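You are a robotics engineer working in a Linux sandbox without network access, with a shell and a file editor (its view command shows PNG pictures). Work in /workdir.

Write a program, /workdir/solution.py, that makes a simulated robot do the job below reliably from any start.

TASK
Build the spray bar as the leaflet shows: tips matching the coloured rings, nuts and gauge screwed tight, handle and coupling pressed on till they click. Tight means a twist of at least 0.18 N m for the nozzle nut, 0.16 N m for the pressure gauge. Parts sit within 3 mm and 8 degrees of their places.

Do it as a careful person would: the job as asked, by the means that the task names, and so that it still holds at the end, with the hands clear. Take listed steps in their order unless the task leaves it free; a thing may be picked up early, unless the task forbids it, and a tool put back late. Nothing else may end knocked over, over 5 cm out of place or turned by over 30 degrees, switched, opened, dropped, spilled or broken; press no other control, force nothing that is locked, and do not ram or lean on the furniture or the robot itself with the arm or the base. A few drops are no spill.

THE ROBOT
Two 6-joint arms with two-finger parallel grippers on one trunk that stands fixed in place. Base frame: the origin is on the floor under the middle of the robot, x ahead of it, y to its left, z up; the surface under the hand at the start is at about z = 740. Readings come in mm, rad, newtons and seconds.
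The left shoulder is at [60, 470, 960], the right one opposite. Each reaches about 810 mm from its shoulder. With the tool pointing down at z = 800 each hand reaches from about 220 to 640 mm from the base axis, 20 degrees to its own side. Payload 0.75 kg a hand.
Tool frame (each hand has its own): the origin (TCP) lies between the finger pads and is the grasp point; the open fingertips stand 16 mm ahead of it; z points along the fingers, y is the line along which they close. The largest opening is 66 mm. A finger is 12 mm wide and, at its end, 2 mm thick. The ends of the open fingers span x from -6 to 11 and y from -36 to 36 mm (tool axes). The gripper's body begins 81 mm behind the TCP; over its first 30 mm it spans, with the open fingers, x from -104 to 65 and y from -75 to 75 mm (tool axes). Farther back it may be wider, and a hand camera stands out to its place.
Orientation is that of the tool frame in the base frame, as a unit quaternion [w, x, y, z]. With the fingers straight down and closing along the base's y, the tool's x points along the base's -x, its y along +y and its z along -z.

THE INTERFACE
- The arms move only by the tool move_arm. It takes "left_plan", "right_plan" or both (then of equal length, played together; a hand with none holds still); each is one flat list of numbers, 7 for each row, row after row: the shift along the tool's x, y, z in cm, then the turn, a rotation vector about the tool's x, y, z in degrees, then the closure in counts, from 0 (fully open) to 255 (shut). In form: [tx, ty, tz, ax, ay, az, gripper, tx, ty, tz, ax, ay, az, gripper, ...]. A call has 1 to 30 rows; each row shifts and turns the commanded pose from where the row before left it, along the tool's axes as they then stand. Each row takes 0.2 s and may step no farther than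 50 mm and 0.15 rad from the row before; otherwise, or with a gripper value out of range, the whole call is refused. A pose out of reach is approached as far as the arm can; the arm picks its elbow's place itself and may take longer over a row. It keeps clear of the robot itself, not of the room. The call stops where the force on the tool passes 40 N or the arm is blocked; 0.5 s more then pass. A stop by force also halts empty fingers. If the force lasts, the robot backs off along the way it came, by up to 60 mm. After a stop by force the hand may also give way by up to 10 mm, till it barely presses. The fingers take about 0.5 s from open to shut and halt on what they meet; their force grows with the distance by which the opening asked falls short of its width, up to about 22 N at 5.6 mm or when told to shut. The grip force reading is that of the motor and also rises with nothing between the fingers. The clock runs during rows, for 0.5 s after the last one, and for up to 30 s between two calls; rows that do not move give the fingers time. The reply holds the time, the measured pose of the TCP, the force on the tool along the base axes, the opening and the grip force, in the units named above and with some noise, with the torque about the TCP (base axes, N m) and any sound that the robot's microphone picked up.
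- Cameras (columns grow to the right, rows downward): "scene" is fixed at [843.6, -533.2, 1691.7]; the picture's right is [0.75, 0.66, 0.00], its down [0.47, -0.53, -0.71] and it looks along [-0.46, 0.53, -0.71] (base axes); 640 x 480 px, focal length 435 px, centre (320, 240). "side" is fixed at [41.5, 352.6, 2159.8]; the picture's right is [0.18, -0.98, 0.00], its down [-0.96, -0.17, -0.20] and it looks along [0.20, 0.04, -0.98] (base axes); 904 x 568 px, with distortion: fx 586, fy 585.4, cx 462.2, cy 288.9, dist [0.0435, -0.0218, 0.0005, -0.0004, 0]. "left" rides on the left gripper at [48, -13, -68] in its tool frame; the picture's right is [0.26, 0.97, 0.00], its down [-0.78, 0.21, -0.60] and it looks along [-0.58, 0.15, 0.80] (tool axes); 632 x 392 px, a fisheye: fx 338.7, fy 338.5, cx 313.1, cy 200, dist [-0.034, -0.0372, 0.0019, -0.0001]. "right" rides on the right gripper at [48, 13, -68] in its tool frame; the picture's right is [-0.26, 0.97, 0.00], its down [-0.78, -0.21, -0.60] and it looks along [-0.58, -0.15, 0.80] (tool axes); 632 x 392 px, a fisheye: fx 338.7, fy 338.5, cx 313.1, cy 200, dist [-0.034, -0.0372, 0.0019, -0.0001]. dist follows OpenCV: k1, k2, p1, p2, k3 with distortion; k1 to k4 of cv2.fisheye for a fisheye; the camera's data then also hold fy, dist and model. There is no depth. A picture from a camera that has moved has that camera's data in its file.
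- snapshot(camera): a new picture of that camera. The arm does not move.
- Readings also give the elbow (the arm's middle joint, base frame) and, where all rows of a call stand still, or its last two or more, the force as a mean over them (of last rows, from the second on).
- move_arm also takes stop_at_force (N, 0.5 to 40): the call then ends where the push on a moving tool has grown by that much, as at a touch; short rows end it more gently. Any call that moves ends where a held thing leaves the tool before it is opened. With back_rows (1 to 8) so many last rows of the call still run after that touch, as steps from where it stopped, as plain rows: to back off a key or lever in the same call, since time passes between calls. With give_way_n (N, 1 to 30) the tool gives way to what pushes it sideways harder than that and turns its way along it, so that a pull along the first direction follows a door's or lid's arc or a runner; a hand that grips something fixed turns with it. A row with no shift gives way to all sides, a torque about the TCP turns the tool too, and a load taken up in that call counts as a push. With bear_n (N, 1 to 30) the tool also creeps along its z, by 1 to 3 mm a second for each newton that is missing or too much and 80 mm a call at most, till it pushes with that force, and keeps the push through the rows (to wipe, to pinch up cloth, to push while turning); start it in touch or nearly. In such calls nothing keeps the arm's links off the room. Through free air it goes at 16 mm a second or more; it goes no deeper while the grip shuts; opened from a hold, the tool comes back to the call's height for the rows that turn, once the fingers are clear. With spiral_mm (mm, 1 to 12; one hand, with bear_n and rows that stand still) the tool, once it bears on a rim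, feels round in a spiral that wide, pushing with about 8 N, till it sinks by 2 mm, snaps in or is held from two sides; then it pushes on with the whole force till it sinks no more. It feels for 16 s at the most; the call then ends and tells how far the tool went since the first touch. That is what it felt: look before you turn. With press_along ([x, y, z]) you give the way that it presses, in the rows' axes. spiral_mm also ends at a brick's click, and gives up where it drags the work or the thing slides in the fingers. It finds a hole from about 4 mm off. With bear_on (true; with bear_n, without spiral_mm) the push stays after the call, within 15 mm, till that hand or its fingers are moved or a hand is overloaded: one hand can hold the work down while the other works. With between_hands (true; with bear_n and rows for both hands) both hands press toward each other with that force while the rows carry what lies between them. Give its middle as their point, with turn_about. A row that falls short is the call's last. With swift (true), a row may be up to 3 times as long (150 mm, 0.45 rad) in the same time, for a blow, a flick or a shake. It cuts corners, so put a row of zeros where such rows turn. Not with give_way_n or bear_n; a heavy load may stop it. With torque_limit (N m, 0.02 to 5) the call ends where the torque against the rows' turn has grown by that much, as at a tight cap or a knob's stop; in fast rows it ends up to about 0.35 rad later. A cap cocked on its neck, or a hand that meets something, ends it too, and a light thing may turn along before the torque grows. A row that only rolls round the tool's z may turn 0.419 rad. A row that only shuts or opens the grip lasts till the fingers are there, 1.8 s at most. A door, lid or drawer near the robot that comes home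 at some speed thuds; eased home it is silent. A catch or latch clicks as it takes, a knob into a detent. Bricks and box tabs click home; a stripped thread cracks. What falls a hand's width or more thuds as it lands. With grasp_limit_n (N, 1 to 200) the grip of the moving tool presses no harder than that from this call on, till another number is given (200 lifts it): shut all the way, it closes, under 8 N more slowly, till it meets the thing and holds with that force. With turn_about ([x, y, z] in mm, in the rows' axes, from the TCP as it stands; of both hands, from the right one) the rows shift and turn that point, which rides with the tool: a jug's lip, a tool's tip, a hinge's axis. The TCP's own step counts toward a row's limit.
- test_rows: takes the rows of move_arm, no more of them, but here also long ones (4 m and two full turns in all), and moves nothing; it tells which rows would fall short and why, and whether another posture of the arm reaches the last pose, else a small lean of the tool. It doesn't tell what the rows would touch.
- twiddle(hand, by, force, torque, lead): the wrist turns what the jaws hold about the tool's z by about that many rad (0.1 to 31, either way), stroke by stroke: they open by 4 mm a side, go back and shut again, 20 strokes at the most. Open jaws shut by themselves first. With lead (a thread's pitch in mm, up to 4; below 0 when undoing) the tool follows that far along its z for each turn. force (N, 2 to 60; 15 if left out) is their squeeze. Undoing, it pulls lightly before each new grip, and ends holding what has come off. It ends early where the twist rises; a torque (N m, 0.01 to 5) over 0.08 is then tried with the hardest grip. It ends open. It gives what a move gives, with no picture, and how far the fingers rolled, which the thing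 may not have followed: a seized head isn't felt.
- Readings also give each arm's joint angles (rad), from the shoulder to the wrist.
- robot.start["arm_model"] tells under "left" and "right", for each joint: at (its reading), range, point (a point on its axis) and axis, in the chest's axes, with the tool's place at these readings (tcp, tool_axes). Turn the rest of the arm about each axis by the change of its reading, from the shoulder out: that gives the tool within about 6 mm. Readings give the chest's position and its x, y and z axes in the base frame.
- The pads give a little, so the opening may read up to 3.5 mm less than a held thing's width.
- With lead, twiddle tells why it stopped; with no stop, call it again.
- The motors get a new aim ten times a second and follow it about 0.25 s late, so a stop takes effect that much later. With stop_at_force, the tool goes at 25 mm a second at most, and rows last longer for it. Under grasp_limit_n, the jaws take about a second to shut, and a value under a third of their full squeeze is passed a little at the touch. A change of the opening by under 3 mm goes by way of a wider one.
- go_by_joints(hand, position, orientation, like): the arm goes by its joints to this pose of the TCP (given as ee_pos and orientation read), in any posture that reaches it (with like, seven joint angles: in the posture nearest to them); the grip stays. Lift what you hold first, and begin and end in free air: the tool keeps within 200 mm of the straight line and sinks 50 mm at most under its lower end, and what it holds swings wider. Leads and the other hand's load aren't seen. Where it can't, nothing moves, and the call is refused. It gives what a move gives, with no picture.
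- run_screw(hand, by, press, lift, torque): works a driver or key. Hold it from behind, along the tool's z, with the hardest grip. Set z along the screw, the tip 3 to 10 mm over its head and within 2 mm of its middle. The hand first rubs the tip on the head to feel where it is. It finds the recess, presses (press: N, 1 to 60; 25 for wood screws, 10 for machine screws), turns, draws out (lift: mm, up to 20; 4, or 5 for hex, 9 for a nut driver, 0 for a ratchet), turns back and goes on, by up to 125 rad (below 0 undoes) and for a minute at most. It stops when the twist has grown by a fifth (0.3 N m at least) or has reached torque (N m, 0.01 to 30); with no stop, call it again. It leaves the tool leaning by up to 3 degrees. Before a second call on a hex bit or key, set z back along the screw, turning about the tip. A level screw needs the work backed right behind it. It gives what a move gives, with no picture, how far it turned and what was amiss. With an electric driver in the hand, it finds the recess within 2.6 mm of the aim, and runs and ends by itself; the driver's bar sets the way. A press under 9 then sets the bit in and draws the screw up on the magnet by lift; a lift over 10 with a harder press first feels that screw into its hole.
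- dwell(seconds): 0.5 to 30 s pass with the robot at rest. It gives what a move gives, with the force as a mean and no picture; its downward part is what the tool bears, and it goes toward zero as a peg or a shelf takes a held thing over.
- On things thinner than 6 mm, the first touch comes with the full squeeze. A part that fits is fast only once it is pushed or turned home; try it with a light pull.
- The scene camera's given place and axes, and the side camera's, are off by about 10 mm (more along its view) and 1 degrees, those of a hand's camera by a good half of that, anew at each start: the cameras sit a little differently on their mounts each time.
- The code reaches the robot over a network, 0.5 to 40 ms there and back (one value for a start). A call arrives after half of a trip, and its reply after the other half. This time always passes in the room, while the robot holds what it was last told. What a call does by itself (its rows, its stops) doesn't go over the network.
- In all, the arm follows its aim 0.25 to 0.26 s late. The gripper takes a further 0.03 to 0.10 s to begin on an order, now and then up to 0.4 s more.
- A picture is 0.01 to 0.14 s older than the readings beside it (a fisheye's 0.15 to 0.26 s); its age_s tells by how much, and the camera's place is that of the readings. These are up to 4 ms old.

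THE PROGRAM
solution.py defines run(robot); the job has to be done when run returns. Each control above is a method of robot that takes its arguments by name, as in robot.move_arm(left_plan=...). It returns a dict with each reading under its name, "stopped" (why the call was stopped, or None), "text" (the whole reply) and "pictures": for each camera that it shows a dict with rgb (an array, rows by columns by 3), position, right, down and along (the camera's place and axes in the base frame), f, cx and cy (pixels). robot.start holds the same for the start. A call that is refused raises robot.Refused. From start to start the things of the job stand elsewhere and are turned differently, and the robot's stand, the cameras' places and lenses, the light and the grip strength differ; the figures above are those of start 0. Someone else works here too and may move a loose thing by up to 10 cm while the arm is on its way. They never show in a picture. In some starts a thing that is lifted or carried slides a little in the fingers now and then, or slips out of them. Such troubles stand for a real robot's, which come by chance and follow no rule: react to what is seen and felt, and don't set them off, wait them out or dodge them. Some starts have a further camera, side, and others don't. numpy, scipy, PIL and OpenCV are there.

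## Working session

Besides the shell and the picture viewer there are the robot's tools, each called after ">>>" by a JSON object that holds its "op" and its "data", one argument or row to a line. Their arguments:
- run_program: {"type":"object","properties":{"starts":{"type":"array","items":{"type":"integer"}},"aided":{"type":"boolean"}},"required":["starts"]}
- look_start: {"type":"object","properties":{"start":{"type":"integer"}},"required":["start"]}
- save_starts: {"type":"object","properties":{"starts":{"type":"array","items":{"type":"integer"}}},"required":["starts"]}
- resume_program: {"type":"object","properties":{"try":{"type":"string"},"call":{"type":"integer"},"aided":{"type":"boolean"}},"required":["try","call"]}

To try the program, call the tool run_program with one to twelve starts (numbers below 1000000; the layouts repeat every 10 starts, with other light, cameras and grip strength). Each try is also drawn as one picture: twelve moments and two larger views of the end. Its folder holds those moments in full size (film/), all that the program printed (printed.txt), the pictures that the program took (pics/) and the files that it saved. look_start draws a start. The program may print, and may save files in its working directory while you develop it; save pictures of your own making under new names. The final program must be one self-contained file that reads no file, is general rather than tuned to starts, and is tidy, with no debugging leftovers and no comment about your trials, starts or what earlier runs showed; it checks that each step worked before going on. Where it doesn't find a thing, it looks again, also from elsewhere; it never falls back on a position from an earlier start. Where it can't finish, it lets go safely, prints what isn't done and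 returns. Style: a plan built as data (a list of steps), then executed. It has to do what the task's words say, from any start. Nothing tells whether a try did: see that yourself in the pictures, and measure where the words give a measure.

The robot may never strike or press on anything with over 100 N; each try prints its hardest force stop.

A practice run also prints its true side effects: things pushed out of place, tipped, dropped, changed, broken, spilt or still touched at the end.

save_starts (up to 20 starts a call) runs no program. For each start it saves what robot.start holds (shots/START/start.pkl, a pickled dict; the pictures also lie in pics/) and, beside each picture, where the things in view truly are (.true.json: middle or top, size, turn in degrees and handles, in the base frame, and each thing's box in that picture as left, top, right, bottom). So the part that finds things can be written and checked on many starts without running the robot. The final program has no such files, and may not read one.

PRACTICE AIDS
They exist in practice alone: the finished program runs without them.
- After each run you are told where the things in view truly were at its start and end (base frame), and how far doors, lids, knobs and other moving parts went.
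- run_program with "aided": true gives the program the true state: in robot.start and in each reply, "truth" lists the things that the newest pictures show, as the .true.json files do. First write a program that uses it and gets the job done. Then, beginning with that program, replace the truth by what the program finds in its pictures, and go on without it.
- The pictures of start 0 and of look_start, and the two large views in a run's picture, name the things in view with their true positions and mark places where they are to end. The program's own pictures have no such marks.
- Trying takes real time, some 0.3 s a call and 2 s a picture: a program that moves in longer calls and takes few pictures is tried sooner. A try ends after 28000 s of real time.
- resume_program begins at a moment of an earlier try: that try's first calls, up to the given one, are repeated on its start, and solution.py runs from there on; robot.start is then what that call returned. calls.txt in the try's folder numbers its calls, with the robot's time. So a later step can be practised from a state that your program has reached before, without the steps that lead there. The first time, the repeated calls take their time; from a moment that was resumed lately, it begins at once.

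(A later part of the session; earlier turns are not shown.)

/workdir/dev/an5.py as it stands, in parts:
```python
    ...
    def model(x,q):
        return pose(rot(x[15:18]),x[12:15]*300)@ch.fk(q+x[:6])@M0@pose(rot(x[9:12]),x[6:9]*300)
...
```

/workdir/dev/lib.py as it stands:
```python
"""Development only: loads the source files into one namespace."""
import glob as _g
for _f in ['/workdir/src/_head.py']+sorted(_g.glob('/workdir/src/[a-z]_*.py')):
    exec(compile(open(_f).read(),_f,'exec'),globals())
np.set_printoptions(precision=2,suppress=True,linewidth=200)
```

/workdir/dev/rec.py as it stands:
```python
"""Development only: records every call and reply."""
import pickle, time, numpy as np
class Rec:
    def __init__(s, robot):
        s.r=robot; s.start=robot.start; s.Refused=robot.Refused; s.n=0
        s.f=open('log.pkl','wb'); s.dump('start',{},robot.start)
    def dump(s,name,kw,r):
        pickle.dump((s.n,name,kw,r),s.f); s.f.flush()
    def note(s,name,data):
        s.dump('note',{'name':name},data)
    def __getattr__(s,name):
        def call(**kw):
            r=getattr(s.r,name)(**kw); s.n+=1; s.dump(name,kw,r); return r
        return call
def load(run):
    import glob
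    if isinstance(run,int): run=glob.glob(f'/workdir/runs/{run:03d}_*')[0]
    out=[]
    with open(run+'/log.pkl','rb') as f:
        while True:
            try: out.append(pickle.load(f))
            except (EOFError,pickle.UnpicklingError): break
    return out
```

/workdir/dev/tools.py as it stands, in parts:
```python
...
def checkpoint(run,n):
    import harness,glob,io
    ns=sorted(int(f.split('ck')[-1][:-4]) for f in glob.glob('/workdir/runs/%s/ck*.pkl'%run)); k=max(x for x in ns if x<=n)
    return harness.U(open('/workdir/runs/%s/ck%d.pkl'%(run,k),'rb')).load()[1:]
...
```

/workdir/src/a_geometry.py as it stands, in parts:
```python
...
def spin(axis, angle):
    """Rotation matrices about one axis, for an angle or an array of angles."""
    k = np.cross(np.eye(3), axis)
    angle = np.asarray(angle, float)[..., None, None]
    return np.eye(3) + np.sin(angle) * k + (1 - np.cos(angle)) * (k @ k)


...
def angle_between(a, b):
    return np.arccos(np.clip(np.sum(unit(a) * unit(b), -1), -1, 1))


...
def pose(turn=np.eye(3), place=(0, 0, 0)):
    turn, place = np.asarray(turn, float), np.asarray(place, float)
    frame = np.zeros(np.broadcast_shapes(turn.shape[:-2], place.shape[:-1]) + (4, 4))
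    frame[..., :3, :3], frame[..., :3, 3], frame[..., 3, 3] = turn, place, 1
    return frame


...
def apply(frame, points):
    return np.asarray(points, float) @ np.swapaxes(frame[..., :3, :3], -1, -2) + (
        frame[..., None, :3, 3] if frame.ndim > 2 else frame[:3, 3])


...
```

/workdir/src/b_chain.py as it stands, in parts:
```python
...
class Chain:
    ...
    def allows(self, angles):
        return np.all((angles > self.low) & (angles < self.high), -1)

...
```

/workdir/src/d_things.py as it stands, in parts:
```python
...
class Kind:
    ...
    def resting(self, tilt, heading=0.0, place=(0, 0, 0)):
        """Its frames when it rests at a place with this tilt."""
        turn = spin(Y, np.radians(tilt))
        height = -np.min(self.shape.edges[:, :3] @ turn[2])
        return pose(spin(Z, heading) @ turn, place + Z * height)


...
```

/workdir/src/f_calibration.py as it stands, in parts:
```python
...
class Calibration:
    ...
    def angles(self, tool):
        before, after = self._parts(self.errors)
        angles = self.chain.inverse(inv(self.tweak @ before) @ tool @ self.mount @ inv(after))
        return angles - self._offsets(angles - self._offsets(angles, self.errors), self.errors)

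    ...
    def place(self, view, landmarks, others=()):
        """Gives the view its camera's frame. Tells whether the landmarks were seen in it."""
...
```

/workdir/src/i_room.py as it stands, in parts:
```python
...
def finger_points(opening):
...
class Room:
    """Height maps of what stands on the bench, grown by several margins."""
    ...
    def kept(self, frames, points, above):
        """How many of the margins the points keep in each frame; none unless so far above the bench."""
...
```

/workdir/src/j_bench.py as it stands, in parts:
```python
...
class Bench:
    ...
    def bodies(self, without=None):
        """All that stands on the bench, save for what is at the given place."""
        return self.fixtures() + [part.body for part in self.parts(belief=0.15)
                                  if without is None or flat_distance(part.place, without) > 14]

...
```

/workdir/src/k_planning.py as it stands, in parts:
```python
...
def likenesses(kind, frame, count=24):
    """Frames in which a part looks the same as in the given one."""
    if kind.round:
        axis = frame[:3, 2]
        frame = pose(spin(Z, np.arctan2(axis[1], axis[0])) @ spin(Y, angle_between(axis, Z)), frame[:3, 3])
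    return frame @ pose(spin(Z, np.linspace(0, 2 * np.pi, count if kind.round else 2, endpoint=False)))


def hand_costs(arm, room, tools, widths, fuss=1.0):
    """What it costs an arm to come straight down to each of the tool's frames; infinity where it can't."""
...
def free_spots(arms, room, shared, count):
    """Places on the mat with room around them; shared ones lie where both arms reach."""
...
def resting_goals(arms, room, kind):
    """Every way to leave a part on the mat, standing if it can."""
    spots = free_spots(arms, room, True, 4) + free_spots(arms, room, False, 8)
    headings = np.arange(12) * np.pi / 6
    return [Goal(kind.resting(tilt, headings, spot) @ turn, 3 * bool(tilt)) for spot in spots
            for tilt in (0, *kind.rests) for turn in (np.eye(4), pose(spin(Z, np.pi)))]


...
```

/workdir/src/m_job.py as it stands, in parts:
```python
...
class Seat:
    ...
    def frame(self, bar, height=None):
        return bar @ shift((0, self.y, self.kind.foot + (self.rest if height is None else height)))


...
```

View /workdir/v/a.png

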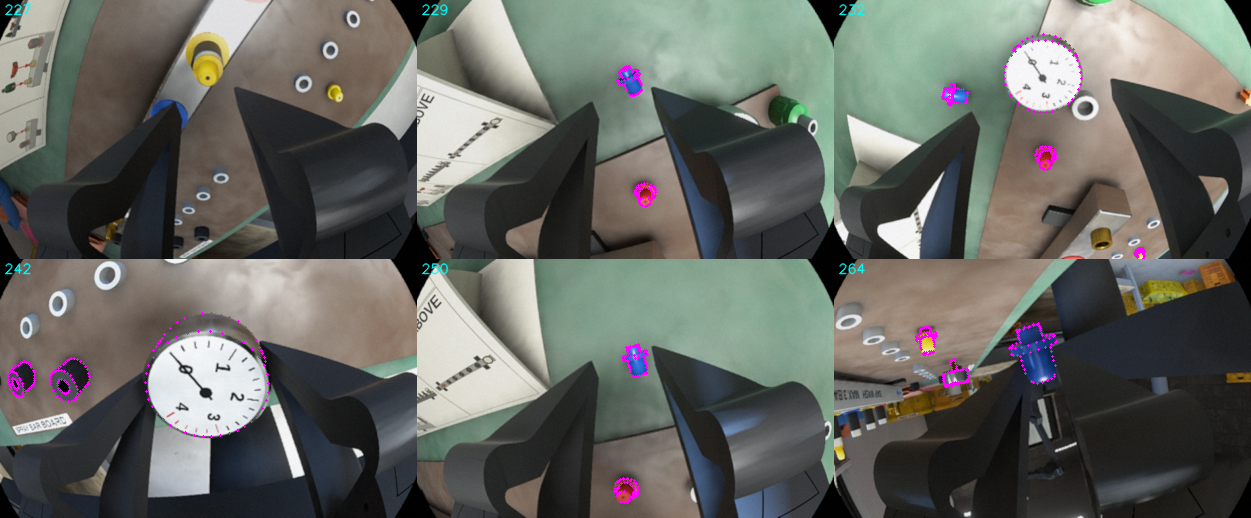

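```bash
cd /workdir/dev; cat > u6.py <<'E'
from tools import *
job,plan=checkpoint('023_start42',266); arm=job.arms[0]; b=job.bench; L=arm.load
print(L.frame, np.degrees(angle_between(L.frame[:3,2],-Z)))
room=Room(b.bodies()); spots=free_spots(job.arms,room,True,6)+free_spots(job.arms,room,False,4); print(np.array(spots)[:,:2].tolist())
for tilt in (0,-.175,.175,-.3,.3):
    F=np.concatenate([likenesses(L.kind,L.kind.resting(0,0,s))@pose(spin(Y,tilt)) for s in spots]); T=F@inv(L.frame)
    lean=np.degrees(angle_between(T[:,:3,2],-Z)); q=arm.model.angles(T)
    print(tilt,'lean %.0f'%lean.mean(),'allowed',arm.chain.allows(q).sum(),'finger',np.bincount(room.kept(T,finger_points(27),1.)),'body',np.bincount(room.kept(T,Room.BODY,5.)),'low %.1f %.1f'%(apply(T[0],Room.BODY)[:,2].min(),apply(T[0],finger_points(27))[:,2].min()),np.sort(hand_costs(arm,room,T,L.width))[:3])
G=resting_goals(job.arms,room,L.kind)
for g in G[:6]:
    T=g.frames@inv(L.frame); print('lean %.0f'%np.degrees(angle_between(T[0,:3,2],-Z)),'low %.1f %.1f'%(apply(T[0],Room.BODY)[:,2].min(),apply(T[0],finger_points(27))[:,2].min()))
print([(p.kind.name,p.place.round().tolist(),round(p.belief,2)) for p in b.loose])
E
python u6.py
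```

```text
[[-0.26  0.03 -0.96 15.29]
 [ 0.01  1.    0.03 -0.22]
 [ 0.96  0.   -0.26 12.65]
 [ 0.    0.    0.    1.  ]] 74.74897839421976
[[-214.0, 65.19999999999999], [-214.0, 205.2], [-174.0, 55.19999999999999], [-214.0, 25.19999999999999], [-169.0, 205.2], [-174.0, 15.199999999999989], [-214.0, -319.8], [-214.0, 15.199999999999989], [-49.0, -334.8], [-214.0, -214.8]]
0 lean 75 allowed 99 finger [69 13 13 18 38 89] body [240] low -16.6 10.2 [inf inf inf]
-0.175 lean 85 allowed 77 finger [197   0   1   1   2  39] body [240] low -33.5 -0.3 [inf inf inf]
0.175 lean 65 allowed 122 finger [ 57  13   4  15  24 127] body [228   1   5   2   4] low 1.1 11.5 [inf inf inf]
-0.3 lean 92 allowed 58 finger [240] body [240] low -45.5 -7.8 [inf inf inf]
0.3 lean 58 allowed 135 finger [ 35  14  10  22  19 140] body [78 36 22 49 20 35] low 13.9 10.8 [2.98 3.04 3.06]
lean 75 low -16.6 10.2
lean 75 low -16.6 10.2
lean 30 low 46.6 -1.8
lean 180 low -253.2 -93.2
lean 105 low -141.9 -52.0
lean 105 low -141.9 -52.0
[('nut', [-182.0, 263.0, 12.0], np.float64(0.76)), ('nut', [-159.0, 341.0, 12.0], np.float64(0.77)), ('yellow tip', [-157.0, -105.0, 8.0], np.float64(0.6)), ('red tip', [79.0, -266.0, 7.0], np.float64(0.78)), ('coupling', [88.0, -415.0, 23.0], np.float64(0.27)), ('nut', [-34.0, 436.0, 13.0], np.float64(0.66)), ('nut', [104.0, 427.0, 12.0], np.float64(0.7)), ('handle', [-135.0, -421.0, 9.0], np.float64(0.5)), ('nut', [-136.0, 433.0, 12.0], np.float64(0.68)), ('nut', [-268.0, 62.0, 8.0], np.float64(0.14)), ('gauge', [-178.0, 136.0, 34.0], np.float64(0.61))]
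```

```bash
cd /workdir; ls; wc -l src/*.py; cat src/k_planning.py
```

```text
dev
pics
runs
sheet.py
shots
solution.py
src
start0
truth.py
v
zoom.py
   12 src/_head.py
   87 src/a_geometry.py
   64 src/b_chain.py
  110 src/c_shapes.py
  101 src/d_things.py
  232 src/e_vision.py
  101 src/f_calibration.py
  135 src/g_arm.py
  145 src/h_finding.py
   57 src/i_room.py
  110 src/j_bench.py
  235 src/k_planning.py
  223 src/l_hands.py
  284 src/m_job.py
 1896 total
# ---------------------------------------------------------------- choosing grasps, routes and ways

LEANS = np.radians(np.arange(-175, 181, 5))
RELAY = 4.0     # the cost of setting a part down on its way


def opening_for(width):
    return np.minimum(np.round(width) + 14, 66)


@functools.cache
def grasps(kind):
    """The tool's frames in a part's frame, one for each grip and lean, and the widths that they hold."""
    frames = [pose(spin(Z, turn) @ spin(Y, LEANS) @ DOWN, Z * height) @ shift(Z * beyond - PAD)
              for _, turn, height, beyond in kind.grips]
    return np.concatenate(frames), np.repeat([grip[0] for grip in kind.grips], len(LEANS))


def likenesses(kind, frame, count=24):
    """Frames in which a part looks the same as in the given one."""
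    if kind.round:
        axis = frame[:3, 2]
        frame = pose(spin(Z, np.arctan2(axis[1], axis[0])) @ spin(Y, angle_between(axis, Z)), frame[:3, 3])
    return frame @ pose(spin(Z, np.linspace(0, 2 * np.pi, count if kind.round else 2, endpoint=False)))


def hand_costs(arm, room, tools, widths, fuss=1.0):
    """What it costs an arm to come straight down to each of the tool's frames; infinity where it can't."""
    lean, cant = angle_between(tools[..., :3, 2], -Z), np.abs(tools[..., 2, 1])
    costs = np.where((lean < 1.1) & (cant < 0.45), fuss * (lean / 0.6) ** 2 + (cant / 0.2) ** 2, np.inf)
    live = np.isfinite(costs)
    if live.any():
        angles, above = (arm.model.angles(shift(Z * height) @ tools[live]) for height in (0, 50))
        slack = np.minimum(angles - arm.chain.low, arm.chain.high - angles)
        strain = (3 * np.maximum(0.2 - slack, 0).sum(1) + 8 * np.maximum(0.8 - angles[:, 2], 0) ** 2
                  + 0.2 * angles[:, 3] ** 2)
        costs[live] += np.where(arm.chain.allows(angles) & arm.chain.allows(above), strain, np.inf)
    for failure in arm.failures:
        near = norm(tools[..., :3, 3] - failure[:3, 3], axis=-1) < 25
        costs += 1.5 * near * (norm(tools[..., :3, :3] - failure[:3, :3], axis=(-1, -2)) < 0.8)
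    for width in np.unique(widths):
        live = np.isfinite(costs) & (widths == width)
        costs[live] += room.price(tools[live], opening_for(width))
    return costs


def cheapest(arm, tools, costs):
    """The index of the best of the tool's frames, counting how far the wrist has to turn for it."""
    live = np.isfinite(costs)
    if not live.any():
        return None
    total = np.full(costs.shape, np.inf)
    total[live] = costs[live] + 0.15 * np.abs(arm.model.angles(tools[live]) - arm.angles)[:, 3:].sum(1)
    return np.unravel_index(total.argmin(), total.shape)


def free_spots(arms, room, shared, count):
    """Places on the mat with room around them; shared ones lie where both arms reach."""
    grid = plane(MAT[::2, 0] + (25, -25), MAT[::2, 1] + (40, -40), 0, 5.0).reshape(-1, 3)
    spans = np.array([flat_distance(grid, arm.model.shoulder) for arm in arms])
    free = room.free(grid)
    merit = np.minimum(free, 50 if shared else 130) - 0.25 * np.abs(spans.max(0) if shared else spans.min(0)).clip(550)
    merit[free < 27] = -np.inf
    spots = []
    while len(spots) < count and np.isfinite(merit.max()):
        spots.append(grid[merit.argmax()])
        merit[flat_distance(grid, spots[-1]) < (40 if shared else 90)] = -np.inf
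    return spots


def pick_costs(arm, bodies, part):
    """The tool's frames in which the part can be taken, by turn and grasp, and their costs."""
    frames, widths = grasps(part.kind)
    tools = likenesses(part.kind, part.frame, 48)[:, None] @ frames
    room = Room(bodies, part.place if part.place[2] > BAR_TOP else None)
    return tools, hand_costs(arm, room, tools, widths)


def trouble_to_pick(arms, bodies, part):
    return min(pick_costs(arm, bodies, part)[1].min() for arm in arms)


@dataclass(eq=False)
class Goal:
    frames: np.ndarray      # the part's frames, any of which will do
    rest: float = 0.0       # the cost of what is left from there
    seat: bool = False


class Route:
    """The cheapest way to bring one of some like parts to a seat: straight, or set down once or twice between.

    With aside, its first leg ends on the mat in any case.
    """

    def __init__(self, arms, bench, parts, seat, aside=False):
        self.arms, self.bench, self.kind, self.seat = arms, bench, parts[0].kind, seat
        self.grasps, self.widths = grasps(self.kind)
        self.goals, self.onward = [], {arm: np.full(len(self.widths), np.inf) for arm in arms}
        self.first_leg = dict(self.onward)
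        room = Room(bench.bodies(), seat[:3, 3])
        picks = {(part, arm): pick_costs(arm, bench.bodies(part.place), part)[1].min(0) + 10 * max(0.4 - part.belief, 0)
                 for part in parts for arm in arms}
        for relays, goals in enumerate(self._stages(room)):
            for goal, arm in itertools.product(goals, arms):
                costs = self._put_costs(arm, room, goal).min(0)
                self.onward[arm] = np.minimum(self.onward[arm], costs)
                if not (aside and goal.seat):
                    self.first_leg[arm] = np.minimum(self.first_leg[arm], costs)
            self.goals += [goal for goal in goals if not (aside and goal.seat)]
            costs = {pair: np.min(cost + self.first_leg[pair[1]]) for pair, cost in picks.items()}
            self.part, self.arm = min(costs, key=costs.get)
            self.cost = costs[self.part, self.arm]
            if self.cost < (relays + 1) * (RELAY + 1) or np.isinf(min(map(np.min, picks.values()))):
                break

    def _stages(self, room):
        """The seat; then spots to stand the part on; then spots to stand it askew or lay it down."""
        kind = self.kind
        yield [Goal(likenesses(kind, self.seat), seat=True)]
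        headings, upright = [0.0] if kind.round else np.arange(4) * np.pi / 4, []
        for shared, count in ((True, 6), (False, 4)):
            spots = free_spots(self.arms, room, shared, count)
            goals = self._relays(room, [kind.resting(0, heading, spot) for spot in spots for heading in headings])
            upright += goals
            yield goals
        askew = [Goal(np.concatenate([goal.frames @ pose(spin(Y, tilt)) for tilt in (-0.175, 0.175)]), goal.rest + 2)
                 for goal in upright]
        side = min(kind.rests, key=lambda tilt: abs(tilt - 90))
        yield askew + self._relays(room, [kind.resting(side, h * np.pi / 4, spot) for spot in spots for h in range(8)])

    def _relays(self, room, frames):
        goals = []
        for frame in frames:
            goal = Goal(likenesses(self.kind, frame))
            goal.rest = RELAY + min(np.min(self._put_costs(arm, room, goal) + self.onward[arm]) for arm in self.arms)
            if np.isfinite(goal.rest):
                goals.append(goal)
        return goals

    def _put_costs(self, arm, room, goal):
        return goal.rest + hand_costs(arm, room, goal.frames[:, None] @ self.grasps, self.widths, 1 + goal.seat)

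    def pick(self, part):
        """How the chosen arm is to take a part: the tool's frame and the load that it then has; or None."""
        tools, costs = pick_costs(self.arm, self.bench.bodies(part.place), part)
        costs += self.first_leg[self.arm]
        best = cheapest(self.arm, tools, np.where(costs < self.cost + RELAY, costs, np.inf))
        return best and (tools[best], Load(self.kind, inv(self.grasps[best[1]]), self.widths[best[1]]))


def best_put(arm, room, goals):
    """The best of the goals for the arm's load as it is held, and the part's frame there; or None."""
    if not goals:
        return None
    back = inv(arm.load.frame)
    owners = [goal for goal in goals for _ in goal.frames]
    frames = np.concatenate([goal.frames for goal in goals])
    costs = np.concatenate([goal.rest + hand_costs(arm, room, goal.frames @ back, arm.load.width, 1 + goal.seat)
                            for goal in goals])
    costs[[not goal.seat for goal in owners] & (room.free(frames[:, :3, 3]) < 25)] = np.inf
    best = cheapest(arm, frames @ back, costs)
    return best and (owners[best[0]], frames[best])


def resting_goals(arms, room, kind):
    """Every way to leave a part on the mat, standing if it can."""
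    spots = free_spots(arms, room, True, 4) + free_spots(arms, room, False, 8)
    headings = np.arange(12) * np.pi / 6
    return [Goal(kind.resting(tilt, headings, spot) @ turn, 3 * bool(tilt)) for spot in spots
            for tilt in (0, *kind.rests) for turn in (np.eye(4), pose(spin(Z, np.pi)))]


def best_stroke(arms, room, kind, seat):
    """The arm that turns a seated part best, the tool's frame where its strokes begin, and their angle."""
    step = np.radians(5)
    frames, widths = (values[np.flatnonzero(np.abs(LEANS) < 0.75)] for values in grasps(kind))
    tools = (seat @ pose(spin(Z, -step * np.arange(72))))[:, None] @ frames
    best = (np.inf, None, None, 0.0)
    for arm in arms:
        costs = hand_costs(arm, room, tools, widths)
        worst = costs
        for count in range(1, 65):
            worst = np.maximum(worst, np.roll(costs, -count, 0))
            start = np.unravel_index(worst.argmin(), worst.shape)
            best = min(best, (worst[start] + 5 / (count * step), arm, tools[start], count * step), key=lambda o: o[0])
    return best[1:]


def way_to(arm, room, goal, cargo):
    """A smooth path of angles to the goal that stays well above things, the cargo's points included."""
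    ends = np.array([arm.tool, goal])
    first, last = arm.angles, arm.model.angles(goal)
    share = np.linspace(0, 1, 61)[:, None]
    blend = np.hstack([math.comb(5, k) * share ** k * (1 - share) ** (5 - k) for k in range(6)])
    points = np.vstack([finger_points(66)[::3], finger_points(0)[::3], cargo])
    best = (np.inf, None)
    for height, back in itertools.product((0, 125, 165, 215, 290), (0, 70, 150)):
        raised = ends.copy()
        raised[:, 2, 3] = np.maximum(raised[:, 2, 3], height)
        drawn = shift(-X * back) @ raised
        knots = arm.model.angles(np.array([raised[0], drawn[0], drawn[1], raised[1]]))
        knots[:, 5] = first[5], first[5], last[5], last[5]
        path = blend @ np.vstack([first, knots.clip(arm.chain.low, arm.chain.high), last])
        tools = arm.model.tool(path)
        steps = gap(tools[1:], tools[:-1])
        lower = shift(-Z * 8) @ tools[1:]
        kept = np.minimum(room.kept(lower, points, 50), room.kept(lower, Room.BODY[::2], 50))
        across = norm(steps[:, :2], axis=1) + 60 * norm(steps[:, 3:], axis=1)
        cost = norm(steps[:, :3], axis=1).sum() + np.array([200, 40, 20, 10, 4, 0])[kept] @ across
        best = min(best, (cost, path), key=lambda option: option[0])
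    return best[1]


def best_viewpoint(arms, bench, dice):
    """The arm and the tool's frame from which most of what is still unseen would show."""
    room, best = Room(bench.bodies()), (-np.inf, None, None)
    for arm in arms:
        count = 900
        turns = spin(Z, dice.uniform(-2.6, 2.6, count)) @ spin(Y, dice.uniform(-0.35, 0.25, count)) @ DOWN
        tools = pose(turns, dice.uniform((-290, -520, 130), (110, 560, 270), (count, 3)))
        angles = arm.model.angles(tools)
        fit = arm.chain.allows(angles) & (room.kept(shift(-Z * 20) @ tools, Room.BODY, 0) == len(Room.MARGINS))
        fit &= room.kept(shift(-Z * 20) @ tools, finger_points(66), 0) == len(Room.MARGINS)
        tools, angles = tools[fit], angles[fit]
        cameras = arm.model.camera(angles)
        pixels = arm.last_view.pixels(apply(inv(cameras), bench.CELLS), np.eye(4))
        gains = (sample(arm.last_view.free, pixels, cv2.INTER_NEAREST) * bench.unseen
                 * nearness(cameras[:, None, :3, 3], bench.CELLS))
        effort = 8 + np.abs(angles - arm.angles) @ (3, 2, 1, 0.5, 0.5, 1) + 3 * arm.parked
        for index in np.argsort(-gains.sum(1) / effort)[:25]:
            hidden = np.any([shape.covers(apply(inv(frame), cameras[index, :3, 3]), apply(inv(frame), bench.CELLS))
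                             for shape, frame in bench.fixtures()[-2:]], 0)
            best = max(best, (gains[index] @ ~hidden / effort[index], arm, tools[index]), key=lambda option: option[0])
    return best[1:]
```

```bash
cd /workdir; cat src/l_hands.py
```

```text
# ---------------------------------------------------------------- what the hands can do

class Trouble(Exception):
    """Something did not go as it should."""


def upright(place, yaw=0.0, lean=0.0):
    """A tool that points down, turned and leaning by so many degrees."""
    return pose(spin(Z, np.radians(yaw)) @ spin(Y, -np.radians(lean)) @ DOWN, place)


def raised(frame, height):
    return shift(Z * height) @ frame


class Hands:
    """Looking, going places, taking parts and leaving them."""

    # x, y to the arm's own side, z, yaw to its own side, lean, opening: all well above the bench
    LOOKOUTS = [(240, 155, 1000, 0, -8, 52), (410, 185, 930, -90, 0, 36), (475, 175, 1010, -10, 12, 66),
                (300, 260, 940, 0, 0, 46), (400, 330, 960, -60, 0, 60), (330, 170, 930, -40, 0, 40)]

    def __init__(self, robot):
        self.arms = [Arm(robot, "right"), Arm(robot, "left")]
        self.bench = Bench()
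        self.dice = np.random.default_rng(0)

    @staticmethod
    def _side(arm):
        return np.sign(arm.chain.shoulder[1])

    def _home(self, arm):
        return upright((330, 430 * self._side(arm), 990))

    def calibrate(self, arm):
        """Learns how the camera sits and where the arm stands. Returns the views that show the board."""
        side, views = self._side(arm), []
        for x, y, z, yaw, lean, opening in self.LOOKOUTS:
            arm.open_to(opening)
            self.check(arm, arm.swing_to(upright((x, side * y - 45, z), side * yaw, lean)))
            views.append(arm.look())
            if len(views) >= 3:
                mount, score = find_mount(views, arm.given_mount())
                arm.model = Calibration(arm.chain, mount)
                for view in views:
                    view.mask_fingers(mount)
                placed = [view for view in views if arm.model.place(view, BOARD + BAR)]
                if score > 0.4 and len(placed) >= 3:
                    return placed
        raise Trouble(f"the {arm.side} camera does not make out the mat")

    def get_bearings(self):
        views = []
        for arm in self.arms:
            views += self.calibrate(arm)
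            if arm is not self.arms[-1]:
                self.check(arm, arm.swing_to(self._home(arm)))
                arm.parked = True
        self.bench.easel, self.bench.base = find_easel(views).frame, self.arms[0].model.base
        for view in views:
            self.bench.follow_bar(view, [])
            self.bench.take_stock(view, [])
            self.bench.read_rings(view, [])

    def look(self, arm, stock=True):
        """Takes a picture and learns from it. Returns the view and the bar's frame as it shows there."""
        bench, view = self.bench, arm.look()
        view.mask_fingers(arm.model.mount)
        arm.model.place(view, BOARD, bench.bodies()[1:] + arm.cargo)
        if arm.load:
            self._study_load(arm, view)
        bar = bench.follow_bar(view, arm.cargo)
        if stock:
            bench.take_stock(view, arm.cargo)
        return view, bar

    @staticmethod
    def _study_load(arm, view):
        """Finds how the part sits in the fingers, where it may have slid or tipped."""
        (shape, frame), axes = arm.cargo[0], arm.tool[:3, :3]
        fit = fit_edges([(view, shape)], frame, trust((1.2, 0.3, 0.7), (0.7, 2, 1.5), axes), (8, 6, 4, 3, 2, 1.5))
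        slid = locate(view, shape, frame, trust((3, 0.3, 4), (1.5, 12, 3), axes), count=1500, enough=1)
        fit = slid if slid.score > fit.score + 0.08 else fit
        if fit.score > 0.3:
            arm.load.frame = inv(arm.tool) @ fit.frame

    def search(self, found, views):
        """Looks from one new place after another till the test is met, so many times at most."""
        for _ in range(views):
            if found():
                break
            arm, tool = best_viewpoint(self.arms, self.bench, self.dice)
            self.travel(arm, tool, 66)
            self.bench.read_rings(self.look(arm)[0], [])
        return found()

    def check(self, arm, stopped):
        """Makes sure that a move went through and that what was held is still held."""
        if arm.load and arm.opening < 0.5 * arm.load.width:
            name, arm.load = arm.load.kind.name, None
            self.bench.suspect(arm.tool[:3, 3], 90)
            raise Trouble(f"the {name} slipped out of the fingers")
        if stopped:
            raise Trouble(f"the {arm.side} arm was stopped: {stopped}")

    def glide(self, arm, goal, **options):
        self.check(arm, arm.glide(goal, **options))

    def travel(self, arm, goal, opening=None, rest=1):
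        for other in self.arms:
            if other is not arm:
                self.park(other)
        arm.parked = False
        self._go(arm, goal, opening, rest)

    def park(self, arm):
        if not arm.parked:
            self._go(arm, arm.model.tool(arm.chain.inverse(self._home(arm))), None, 0)
            arm.parked = True

    def _go(self, arm, goal, opening, rest):
        if opening:
            arm.open_to(opening)
        cargo = apply(arm.load.frame, arm.load.kind.shape.points[::5]) if arm.load else np.zeros((0, 3))
        self.check(arm, arm.follow(way_to(arm, Room(self.bench.bodies()), goal, cargo), 1.5, rest, swift=True))

    def rise(self, arm, height, rest=0):
        self.glide(arm, raised(arm.tool, height), pace=0.4, rest=rest)

    def come_down(self, arm, goal, tolerance, point=PAD):
        """Lowers the hand to the goal in two moves; backs off and comes again while it lands too far to one side."""
        for attempt in range(3):
            if attempt:
                self.glide(arm, raised(goal, 15), pace=0.4)
            self.glide(arm, raised(goal, 8), pace=0.4)
            self.glide(arm, goal, pace=0.15)
            if norm(arm.miss(goal, point)[:2]) < tolerance:
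                break

    def sink(self, arm, goal, spare, point=PAD):
        """Lowers the hand till it is near the goal's height or bears on something. Returns the height left."""
        for extra in (0, 3, 6):
            self.glide(arm, raised(goal, -extra), pace=0.12, gain=0)
            if arm.miss(goal, point)[2] < spare or arm.bears:
                break
        return arm.miss(goal, point)[2]

    def fetch(self, route):
        """Goes to the route's part, looks at it closely, and takes it."""
        arm, part, bench = route.arm, route.part, self.bench
        tool, load = route.pick(part)
        for _ in range(3):
            arm.intent = tool
            back = -tool[:3, 2] if tool[2, 0] < 0 else Z        # so that the part stays in the camera's view
            hover = shift(back / max(back[2], 0.7) * (55 + max(30 - part.place[2], 0))) @ tool
            self.travel(arm, hover, opening_for(load.width))
            self.look(arm)
            choice = part in bench.parts(belief=0.22) and part.fresh and route.pick(part)
            if not choice:
                bench.suspect(part.place, 80)
                raise Trouble(f"the {part.kind.name} is not as it was seen before")
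            change, (tool, load) = gap(choice[0], tool), choice
            if norm(change[:2]) < 20 and norm(change[3:]) < 0.45:
                break
        arm.open_to(opening_for(load.width))
        self.glide(arm, raised(tool, 45), pace=0.7)
        self.come_down(arm, tool, 2.2)
        if arm.miss(tool)[2] > 2:
            self.sink(arm, tool, 2)
        off = tool[:3, :3].T @ arm.miss(tool) * (1, 0, 1)
        if norm(off) < 6:
            self.check(arm, arm.close())
        if not -4.5 < arm.opening - load.width < 1.5:
            arm.release(opening_for(max(arm.opening, load.width)))
            part.belief *= 0.6
            raise Trouble(f"the fingers did not close on the {part.kind.name} as they should")
        bench.loose.remove(part)
        arm.load = Load(load.kind, shift(-off) @ load.frame, load.width)
        self.rise(arm, 40)

    def hover_with_load(self, arm, goals, seat_place, height):
        """Carries the load over the best of the goals and looks. Returns the goal, the part's frame, and the bar's."""
        for attempt in range(4):
            choice = best_put(arm, Room(self.bench.bodies(), seat_place), goals)
            if not choice:
                break
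            goal, frame = choice
            arm.intent = frame @ inv(arm.load.frame)
            hover = raised(arm.intent, height if goal.seat else 45)
            change = gap(hover, arm.tool)
            if attempt and norm(change[:2]) < 15 and norm(change[3:]) < 0.3:
                return goal, frame, bar
            self.travel(arm, hover, rest=2)
            bar = self.look(arm, stock=not goal.seat)[1]
        raise Trouble(f"there is no way to put the {arm.load.kind.name} down as it is held")

    def set_down(self, arm, frame):
        """Lowers the load till it touches the mat, and lets go."""
        load = arm.load
        frame = raised(frame, -apply(frame, load.kind.shape.edges[:, :3])[:, 2].min())
        tool = frame @ inv(load.frame)
        self.glide(arm, raised(tool, 9), pace=0.5)
        if self.sink(arm, raised(tool, -1), 2) > 7:
            raise Trouble(f"the {load.kind.name} does not get down to the mat")
        frame = arm.tool @ load.frame
        if frame[2, 2] > 0.9:
            frame = load.kind.resting(0, np.arctan2(frame[1, 0], frame[0, 0]), frame[:3, 3] * (1, 1, 0))
        self.bench.loose.append(Part(load.kind, frame, 0.7))
        self.check(arm, arm.release(opening_for(load.width)))
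        self.rise(arm, 40)

    def free_hands(self):
        """Draws back from whatever was going on, and leaves a part that is still held on the mat."""
        for arm in self.arms:
            if arm.intent is not None and not arm.parked:
                arm.failures.append(arm.intent)
            if arm.model and not arm.parked and arm.tool[2, 3] < 140:
                if not arm.load and arm.closure > 250 and arm.opening > 5:
                    arm.release(opening_for(arm.opening))
                self.rise(arm, 45)
            if arm.load:
                goals = resting_goals(self.arms, Room(self.bench.bodies()), arm.load.kind)
                self.set_down(arm, self.hover_with_load(arm, goals, None, 0)[1])
```

```bash
cd /workdir; cat src/m_job.py
```

```text
# ---------------------------------------------------------------- the job

@dataclass(eq=False)
class Seat:
    """A part's place on the bar, with the heights that its foot passes on the way in."""

    kind: Kind
    y: float
    clear: float            # above this it touches nothing
    mouth: float            # here the fit gets close
    rest: float             # here it stays when let go
    play: float             # how far off the axis it still goes in
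    clicks: bool = False

    def frame(self, bar, height=None):
        return bar @ shift((0, self.y, self.kind.foot + (self.rest if height is None else height)))


@dataclass
class Thread:
    sink: float             # how far the part goes down till it is tight
    free: float             # the angle that it turns before it can be tight
    torque: float           # what the wrist must read: the torque asked for, and the wrist's own friction
    squeeze: float          # the grip at which the fingers slip before the thread can strip


@dataclass
class Step:
    words: str
    action: Callable
    arguments: tuple


class Job(Hands):
    PECKS = np.array([(0, 0, 0), (0, 0, 0), (1, 0, 0), (-1, 0, 0), (0, 1, 0), (0, -1, 0)])

    def __init__(self, robot):
        super().__init__(robot)
        self.empty_seats = []
        self.mounted = {}       # seat: the part's frame on the bar

    def survey(self):
        """Finds the bar, reads its rings, and looks for all the parts. Returns the tips that the rings ask for."""
        self.get_bearings()
        if not self.search(lambda: all(self.bench.ring_tips()), 8):
            raise Trouble("the colours of the rings can't be made out")
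        return self.bench.ring_tips()

    def at_hand(self, kinds, belief):
        """Whether there is a part of these kinds for each seat that is still empty."""
        return all(len(self.bench.parts(kind, belief)) >= sum(seat.kind is kind for seat in self.empty_seats)
                   for kind in kinds)

    def _mount(self, seat, frame):
        self.mounted[seat] = frame
        self.bench.built = sum([seat.kind.shape.turned(frame) for seat, frame in self.mounted.items()], BAR)
        self.empty_seats = [other for other in self.empty_seats if other is not seat]
        self.bench.wanted = [kind for kind in KINDS if any(other.kind is kind for other in self.empty_seats)]
        self.bench.loose = [part for part in self.bench.loose if part.kind in self.bench.wanted]

    # ------------------------------------------------------------ making room

    def lay_out(self, seats):
        """Finds the parts, and brings those forward that the growing spray bar would get in the way of."""
        bench = self.bench
        self.empty_seats = list(seats)
        self.search(lambda: self.at_hand(KINDS, 0.33), 12)
        for part in bench.parts(belief=0.25):
            last = max((i for i, seat in enumerate(seats) if seat.kind is part.kind), default=0)
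            later = [(seat.kind.shape, seat.frame(bench.bar)) for seat in seats[:last]]
            if part in bench.loose and trouble_to_pick(self.arms, bench.bodies(part.place) + later, part) > 5:
                now = trouble_to_pick(self.arms, bench.bodies(part.place), part)
                if now > 4:
                    self.make_room(part)
                if trouble_to_pick(self.arms, bench.bodies(part.place) + later, part) > max(5, now + 1):
                    self.set_aside(part)

    def set_aside(self, part):
        seat = next(seat for seat in self.empty_seats if seat.kind is part.kind)
        route = Route(self.arms, self.bench, [part], seat.frame(self.bench.bar), aside=True)
        if np.isfinite(route.cost):
            self.fetch(route)
            self.set_down(route.arm, self.hover_with_load(route.arm, route.goals, None, 0)[1])

    def make_room(self, part):
        """Moves what keeps the hand from a part: a neighbour, or an end of the bar. Tells whether it moved anything."""
        bench, bodies = self.bench, self.bench.bodies(part.place)
        options = [(trouble_to_pick(self.arms, bodies, part) - 1, None, ())]
        for other in bench.parts():
            if 14 < flat_distance(other.place, part.place) < 170:
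                rest = [body for body in bodies if body[1] is not other.frame]
                cost = trouble_to_pick(self.arms, rest, part) + trouble_to_pick(self.arms, bench.bodies(other.place), other) / 4
                options.append((cost, self.set_aside, (other,)))
        for y, pivot in (FEET, FEET[::-1]):
            motion = bench.bar @ turned_about(Y * pivot, spin(Z, 45 / (y - pivot))) @ inv(bench.bar)
            bar = motion @ bench.bar
            rest = [(shape, bar if shape is bench.built else frame) for shape, frame in bodies]
            others = Room([other.body for other in bench.parts()] + [(BOARD, np.eye(4))])
            if norm(apply(bar, Y * 30)[:2] - (0, 30)) < 35 and others.kept(bar[None], BAR.points, -9)[0] > 1:
                options.append((trouble_to_pick(self.arms, rest, part) + 1, self.slide_bar, (y, motion)))
        _, action, arguments = min(options, key=lambda option: option[0])
        if action:
            action(*arguments)
        return bool(action)

    def slide_bar(self, y, motion):
        """Takes the bar by its sides over one of its feet and slides it about the other one."""
        bench, width = self.bench, 39
        frames = bench.bar @ upright((0, y, 32), 90) @ pose(spin(Z, np.array([0, np.pi])))[:, None] \
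            @ pose(spin(Y, LEANS[np.abs(LEANS) < 0.4])) @ shift(-PAD)
        room = Room([body for body in bench.bodies() if body[0] is not bench.built])
        arm = min(self.arms, key=lambda arm: flat_distance(arm.model.shoulder, frames[0, 0, :3, 3]))
        best = cheapest(arm, frames, hand_costs(arm, room, frames, width) + hand_costs(arm, room, motion @ frames, width))
        if not best:
            raise Trouble("the bar is out of reach")
        tool = frames[best]
        self.travel(arm, raised(tool, 90), opening_for(width))
        self.come_down(arm, tool, 2.5)
        self.check(arm, arm.close())
        self.glide(arm, motion @ tool, pace=0.12, gain=0)
        self.check(arm, arm.release(opening_for(width)))
        bench.bar = levelled(arm.tool @ inv(tool) @ bench.bar)
        self.rise(arm, 90, rest=2)
        self.look(arm)

    # ------------------------------------------------------------ putting parts in

    def put_in(self, seat):
        """Brings a part to the seat, by way of the mat if it must change hands or be stood up, and puts it in."""
        bench, kind = self.bench, seat.kind
        self.search(lambda: self.at_hand([kind], 0.25), 3)
        for _ in range(5):
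            if not self.search(lambda: bench.parts(kind), 14):
                raise Trouble(f"no {kind.name} is to be seen")
            bar = bench.bar
            route = Route(self.arms, bench, bench.parts(kind), seat.frame(bar))
            if route.cost > 3 * RELAY and self.make_room(route.part):
                continue
            if np.isinf(route.cost):
                route.part.belief *= 0.6
                bench.suspect(route.part.place, 60)
                raise Trouble(f"the {kind.name} is out of reach")
            self.fetch(route)
            arm = route.arm
            for peck in self.PECKS:
                goal, frame, seen = self.hover_with_load(arm, route.goals, route.seat[:3, 3], seat.clear - seat.rest + 18)
                if not goal.seat:
                    self.set_down(arm, frame)
                    break
                if self.insert(arm, seat, inv(bar) @ shift(peck * seat.play) @ frame, seen):
                    return self.inspect(arm, seat)
                self.rise(arm, seat.clear - seat.mouth + 20)
            else:
                raise Trouble(f"the {kind.name} does not find its way in")
        raise Trouble(f"the {kind.name} does not get to its place")

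    def insert(self, arm, seat, posture, bar):
        """Lowers the load into its seat and lets go. Where it stands on the rim instead, keeps it and tells so."""
        load = arm.load
        below = [frame for other, frame in self.mounted.items() if other.y == seat.y]
        centre = (below[-1][:3, 3] - Y * seat.y) * (1, 1, 0) if seat.kind in TIPS else 0
        tool = pose(levelled(bar)[:3, :3] @ posture[:3, :3], apply(bar, posture[:3, 3] + centre)) @ inv(load.frame)
        foot = apply(load.frame, -Z * seat.kind.foot)

        def at(height):
            return raised(tool, height - seat.rest)

        arm.heard = ""
        if seat.clear > seat.mouth:
            self.come_down(arm, at(seat.clear + 3), 2.2, foot)
        self.come_down(arm, at(seat.mouth + 3.5), seat.play + 0.2, foot)
        if self.sink(arm, at(seat.mouth - 5), 2, foot) > 2.5:
            return False
        if seat.clicks:
            for depth in (3, 9, 14, 19, 24):
                if "snap" not in arm.heard:
                    self.glide(arm, at(seat.rest - depth), pace=0.15, gain=0)
            if "snap" not in arm.heard:
                return False
        elif seat.mouth - seat.rest > 7:
            self.sink(arm, at(seat.rest + 1.5), 3, foot)
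        self.check(arm, arm.release(opening_for(load.width)))
        return True

    def inspect(self, arm, seat):
        """Looks whether the part sits in its seat."""
        bench, kind = self.bench, seat.kind
        self.rise(arm, 45, rest=2)
        view, bar = self.look(arm, stock=False)
        frame, others = seat.frame(bar), bench.fixtures()
        fit = locate(view, kind.shape, frame, trust((0.8, 0.8, 2), (3, 3, 3)), others)
        off = gap(fit.frame, frame)
        if fit.score < 0.35 or abs(off[2]) > 5.5 or norm(off[3:5]) > 0.2:
            fit = locate(view, kind.shape, raised(frame, 8), trust((4, 4, 10), (15, 15, 10)), others, 3000, 1)
            if fit.score > 0.45:
                bench.loose.append(Part(kind, fit.frame, 0.7))
            bench.suspect(frame[:3, 3], 70)
            raise Trouble(f"the {kind.name} does not sit in its place")
        self._mount(seat, seat.frame(np.eye(4)) @ shift(bar[:3, :3].T @ off[:3] * (0.7, 0.7, 0)))

    # ------------------------------------------------------------ screwing

    def tighten(self, seat, thread):
        """Turns a part stroke by stroke, pushing it onto its thread, till the wrist feels that it is tight."""
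        bench, kind, width = self.bench, seat.kind, seat.kind.grips[0][0]
        frame = seat.frame(bench.bar)
        arm, start, sweep = best_stroke(self.arms, Room(bench.bodies(), frame[:3, 3]), kind, frame)
        if not arm:
            raise Trouble(f"no hand can turn the {kind.name}")
        arm.intent = start
        self.travel(arm, raised(start, 45), opening_for(width))
        axis = seat.frame(self.look(arm, stock=False)[1])[:3, 3]
        start = shift(axis - frame[:3, 3]) @ start
        plumb = start[2, 2] < -0.995

        def arc(first, last, push=0.0, lead=0.0):
            angles = np.linspace(first, last, 3 + int(abs(last - first) / 0.05))[1:]
            return arm.model.angles(np.array([raised(turned_about(axis, spin(Z, -angle)) @ start, -push - lead * angle)
                                              for angle in angles]))

        self.come_down(arm, start, 2.0)
        turned, tight = 0.0, False
        while not tight:
            if turned > 2 * thread.free + 6:
                raise Trouble(f"the {kind.name} does not get tight")
            if turned:
                self.check(arm, arm.follow(arc(angle, 0), 2.8 if plumb else 1.2, swift=True))
            self.check(arm, arm.close(thread.squeeze))
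            if not -4.5 < arm.opening - width < 1.5:
                raise Trouble(f"the fingers did not close on the {kind.name} as they should")
            angle, push = 0.0, 3 - arm.miss(start)[2]
            while not tight and angle < sweep - 0.05:
                step = min(sweep - angle, max(thread.free - turned, 0.2))
                self.check(arm, arm.follow(arc(angle, angle + step, push, 0.25), 1.6 if plumb else 1.0, gain=0,
                                           way=Arm.PUSHING if plumb else None, swift=True))
                angle, turned = angle + step, turned + step
                tight = arm.twist > thread.torque
            self.check(arm, arm.release(opening_for(width)))
        self.rise(arm, 45)
        self._mount(seat, seat.frame(np.eye(4), seat.rest - thread.sink))


def make_plan(job, tips):
    """The leaflet's steps, in its order."""
    strainers = [Seat(STRAINER, y, 78, 78, 54, 1.3) for y in NOZZLES]
    sprays = [Seat(tip, y, 86.7, 86.7, 80.7, 1.9) for tip, y in zip(tips, NOZZLES)]
    nuts = [Seat(NUT, y, 103.1, 80, 73, 1.5) for y in NOZZLES]
    gauge = Seat(GAUGE, PORT, 66, 66, 57, 1.9)
    coupling = Seat(COUPLING, INLET, 81, 81, 58, 1.7, clicks=True)
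    handle = Seat(HANDLE, VALVE, 74, 74, 64.8, 1.3, clicks=True)
    plan = [Step("lay out the parts", job.lay_out, (strainers + sprays + nuts + [gauge, coupling, handle],))]
    for seats in (strainers, sprays):
        plan += [Step(f"put a {seat.kind.name} in nozzle {n}", job.put_in, (seat,)) for n, seat in enumerate(seats, 1)]
    for n, seat in enumerate(nuts, 1):
        plan += [Step(f"put a nut on nozzle {n}", job.put_in, (seat,)),
                 Step(f"tighten the nut on nozzle {n}", job.tighten, (seat, Thread(4, 11.2, 0.27, 200)))]
    return plan + [Step("put the gauge in its port", job.put_in, (gauge,)),
                   Step("tighten the gauge", job.tighten, (gauge, Thread(3, 12.8, 0.26, 17))),
                   Step("press the coupling on", job.put_in, (coupling,)),
                   Step("press the handle on", job.put_in, (handle,))]


def carry_out(job, step, attempts=8):
    """Does a step, freeing the hands and beginning again after any trouble. Tells whether it is done."""
    for attempt in range(attempts):
        try:
            if attempt:
                job.free_hands()
            step.action(*step.arguments)
            return True
        except Trouble as trouble:
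            print(f"{step.words}: {trouble}")
    return False


def run(robot):
    job = Job(robot)
    plan = make_plan(job, job.survey())
    while plan and carry_out(job, plan[0]):
        plan.pop(0)
    job.free_hands()
    for arm in job.arms:
        job.park(arm)
    print("not done: " + "; ".join(step.words for step in plan) if plan else "the spray bar is built")
```

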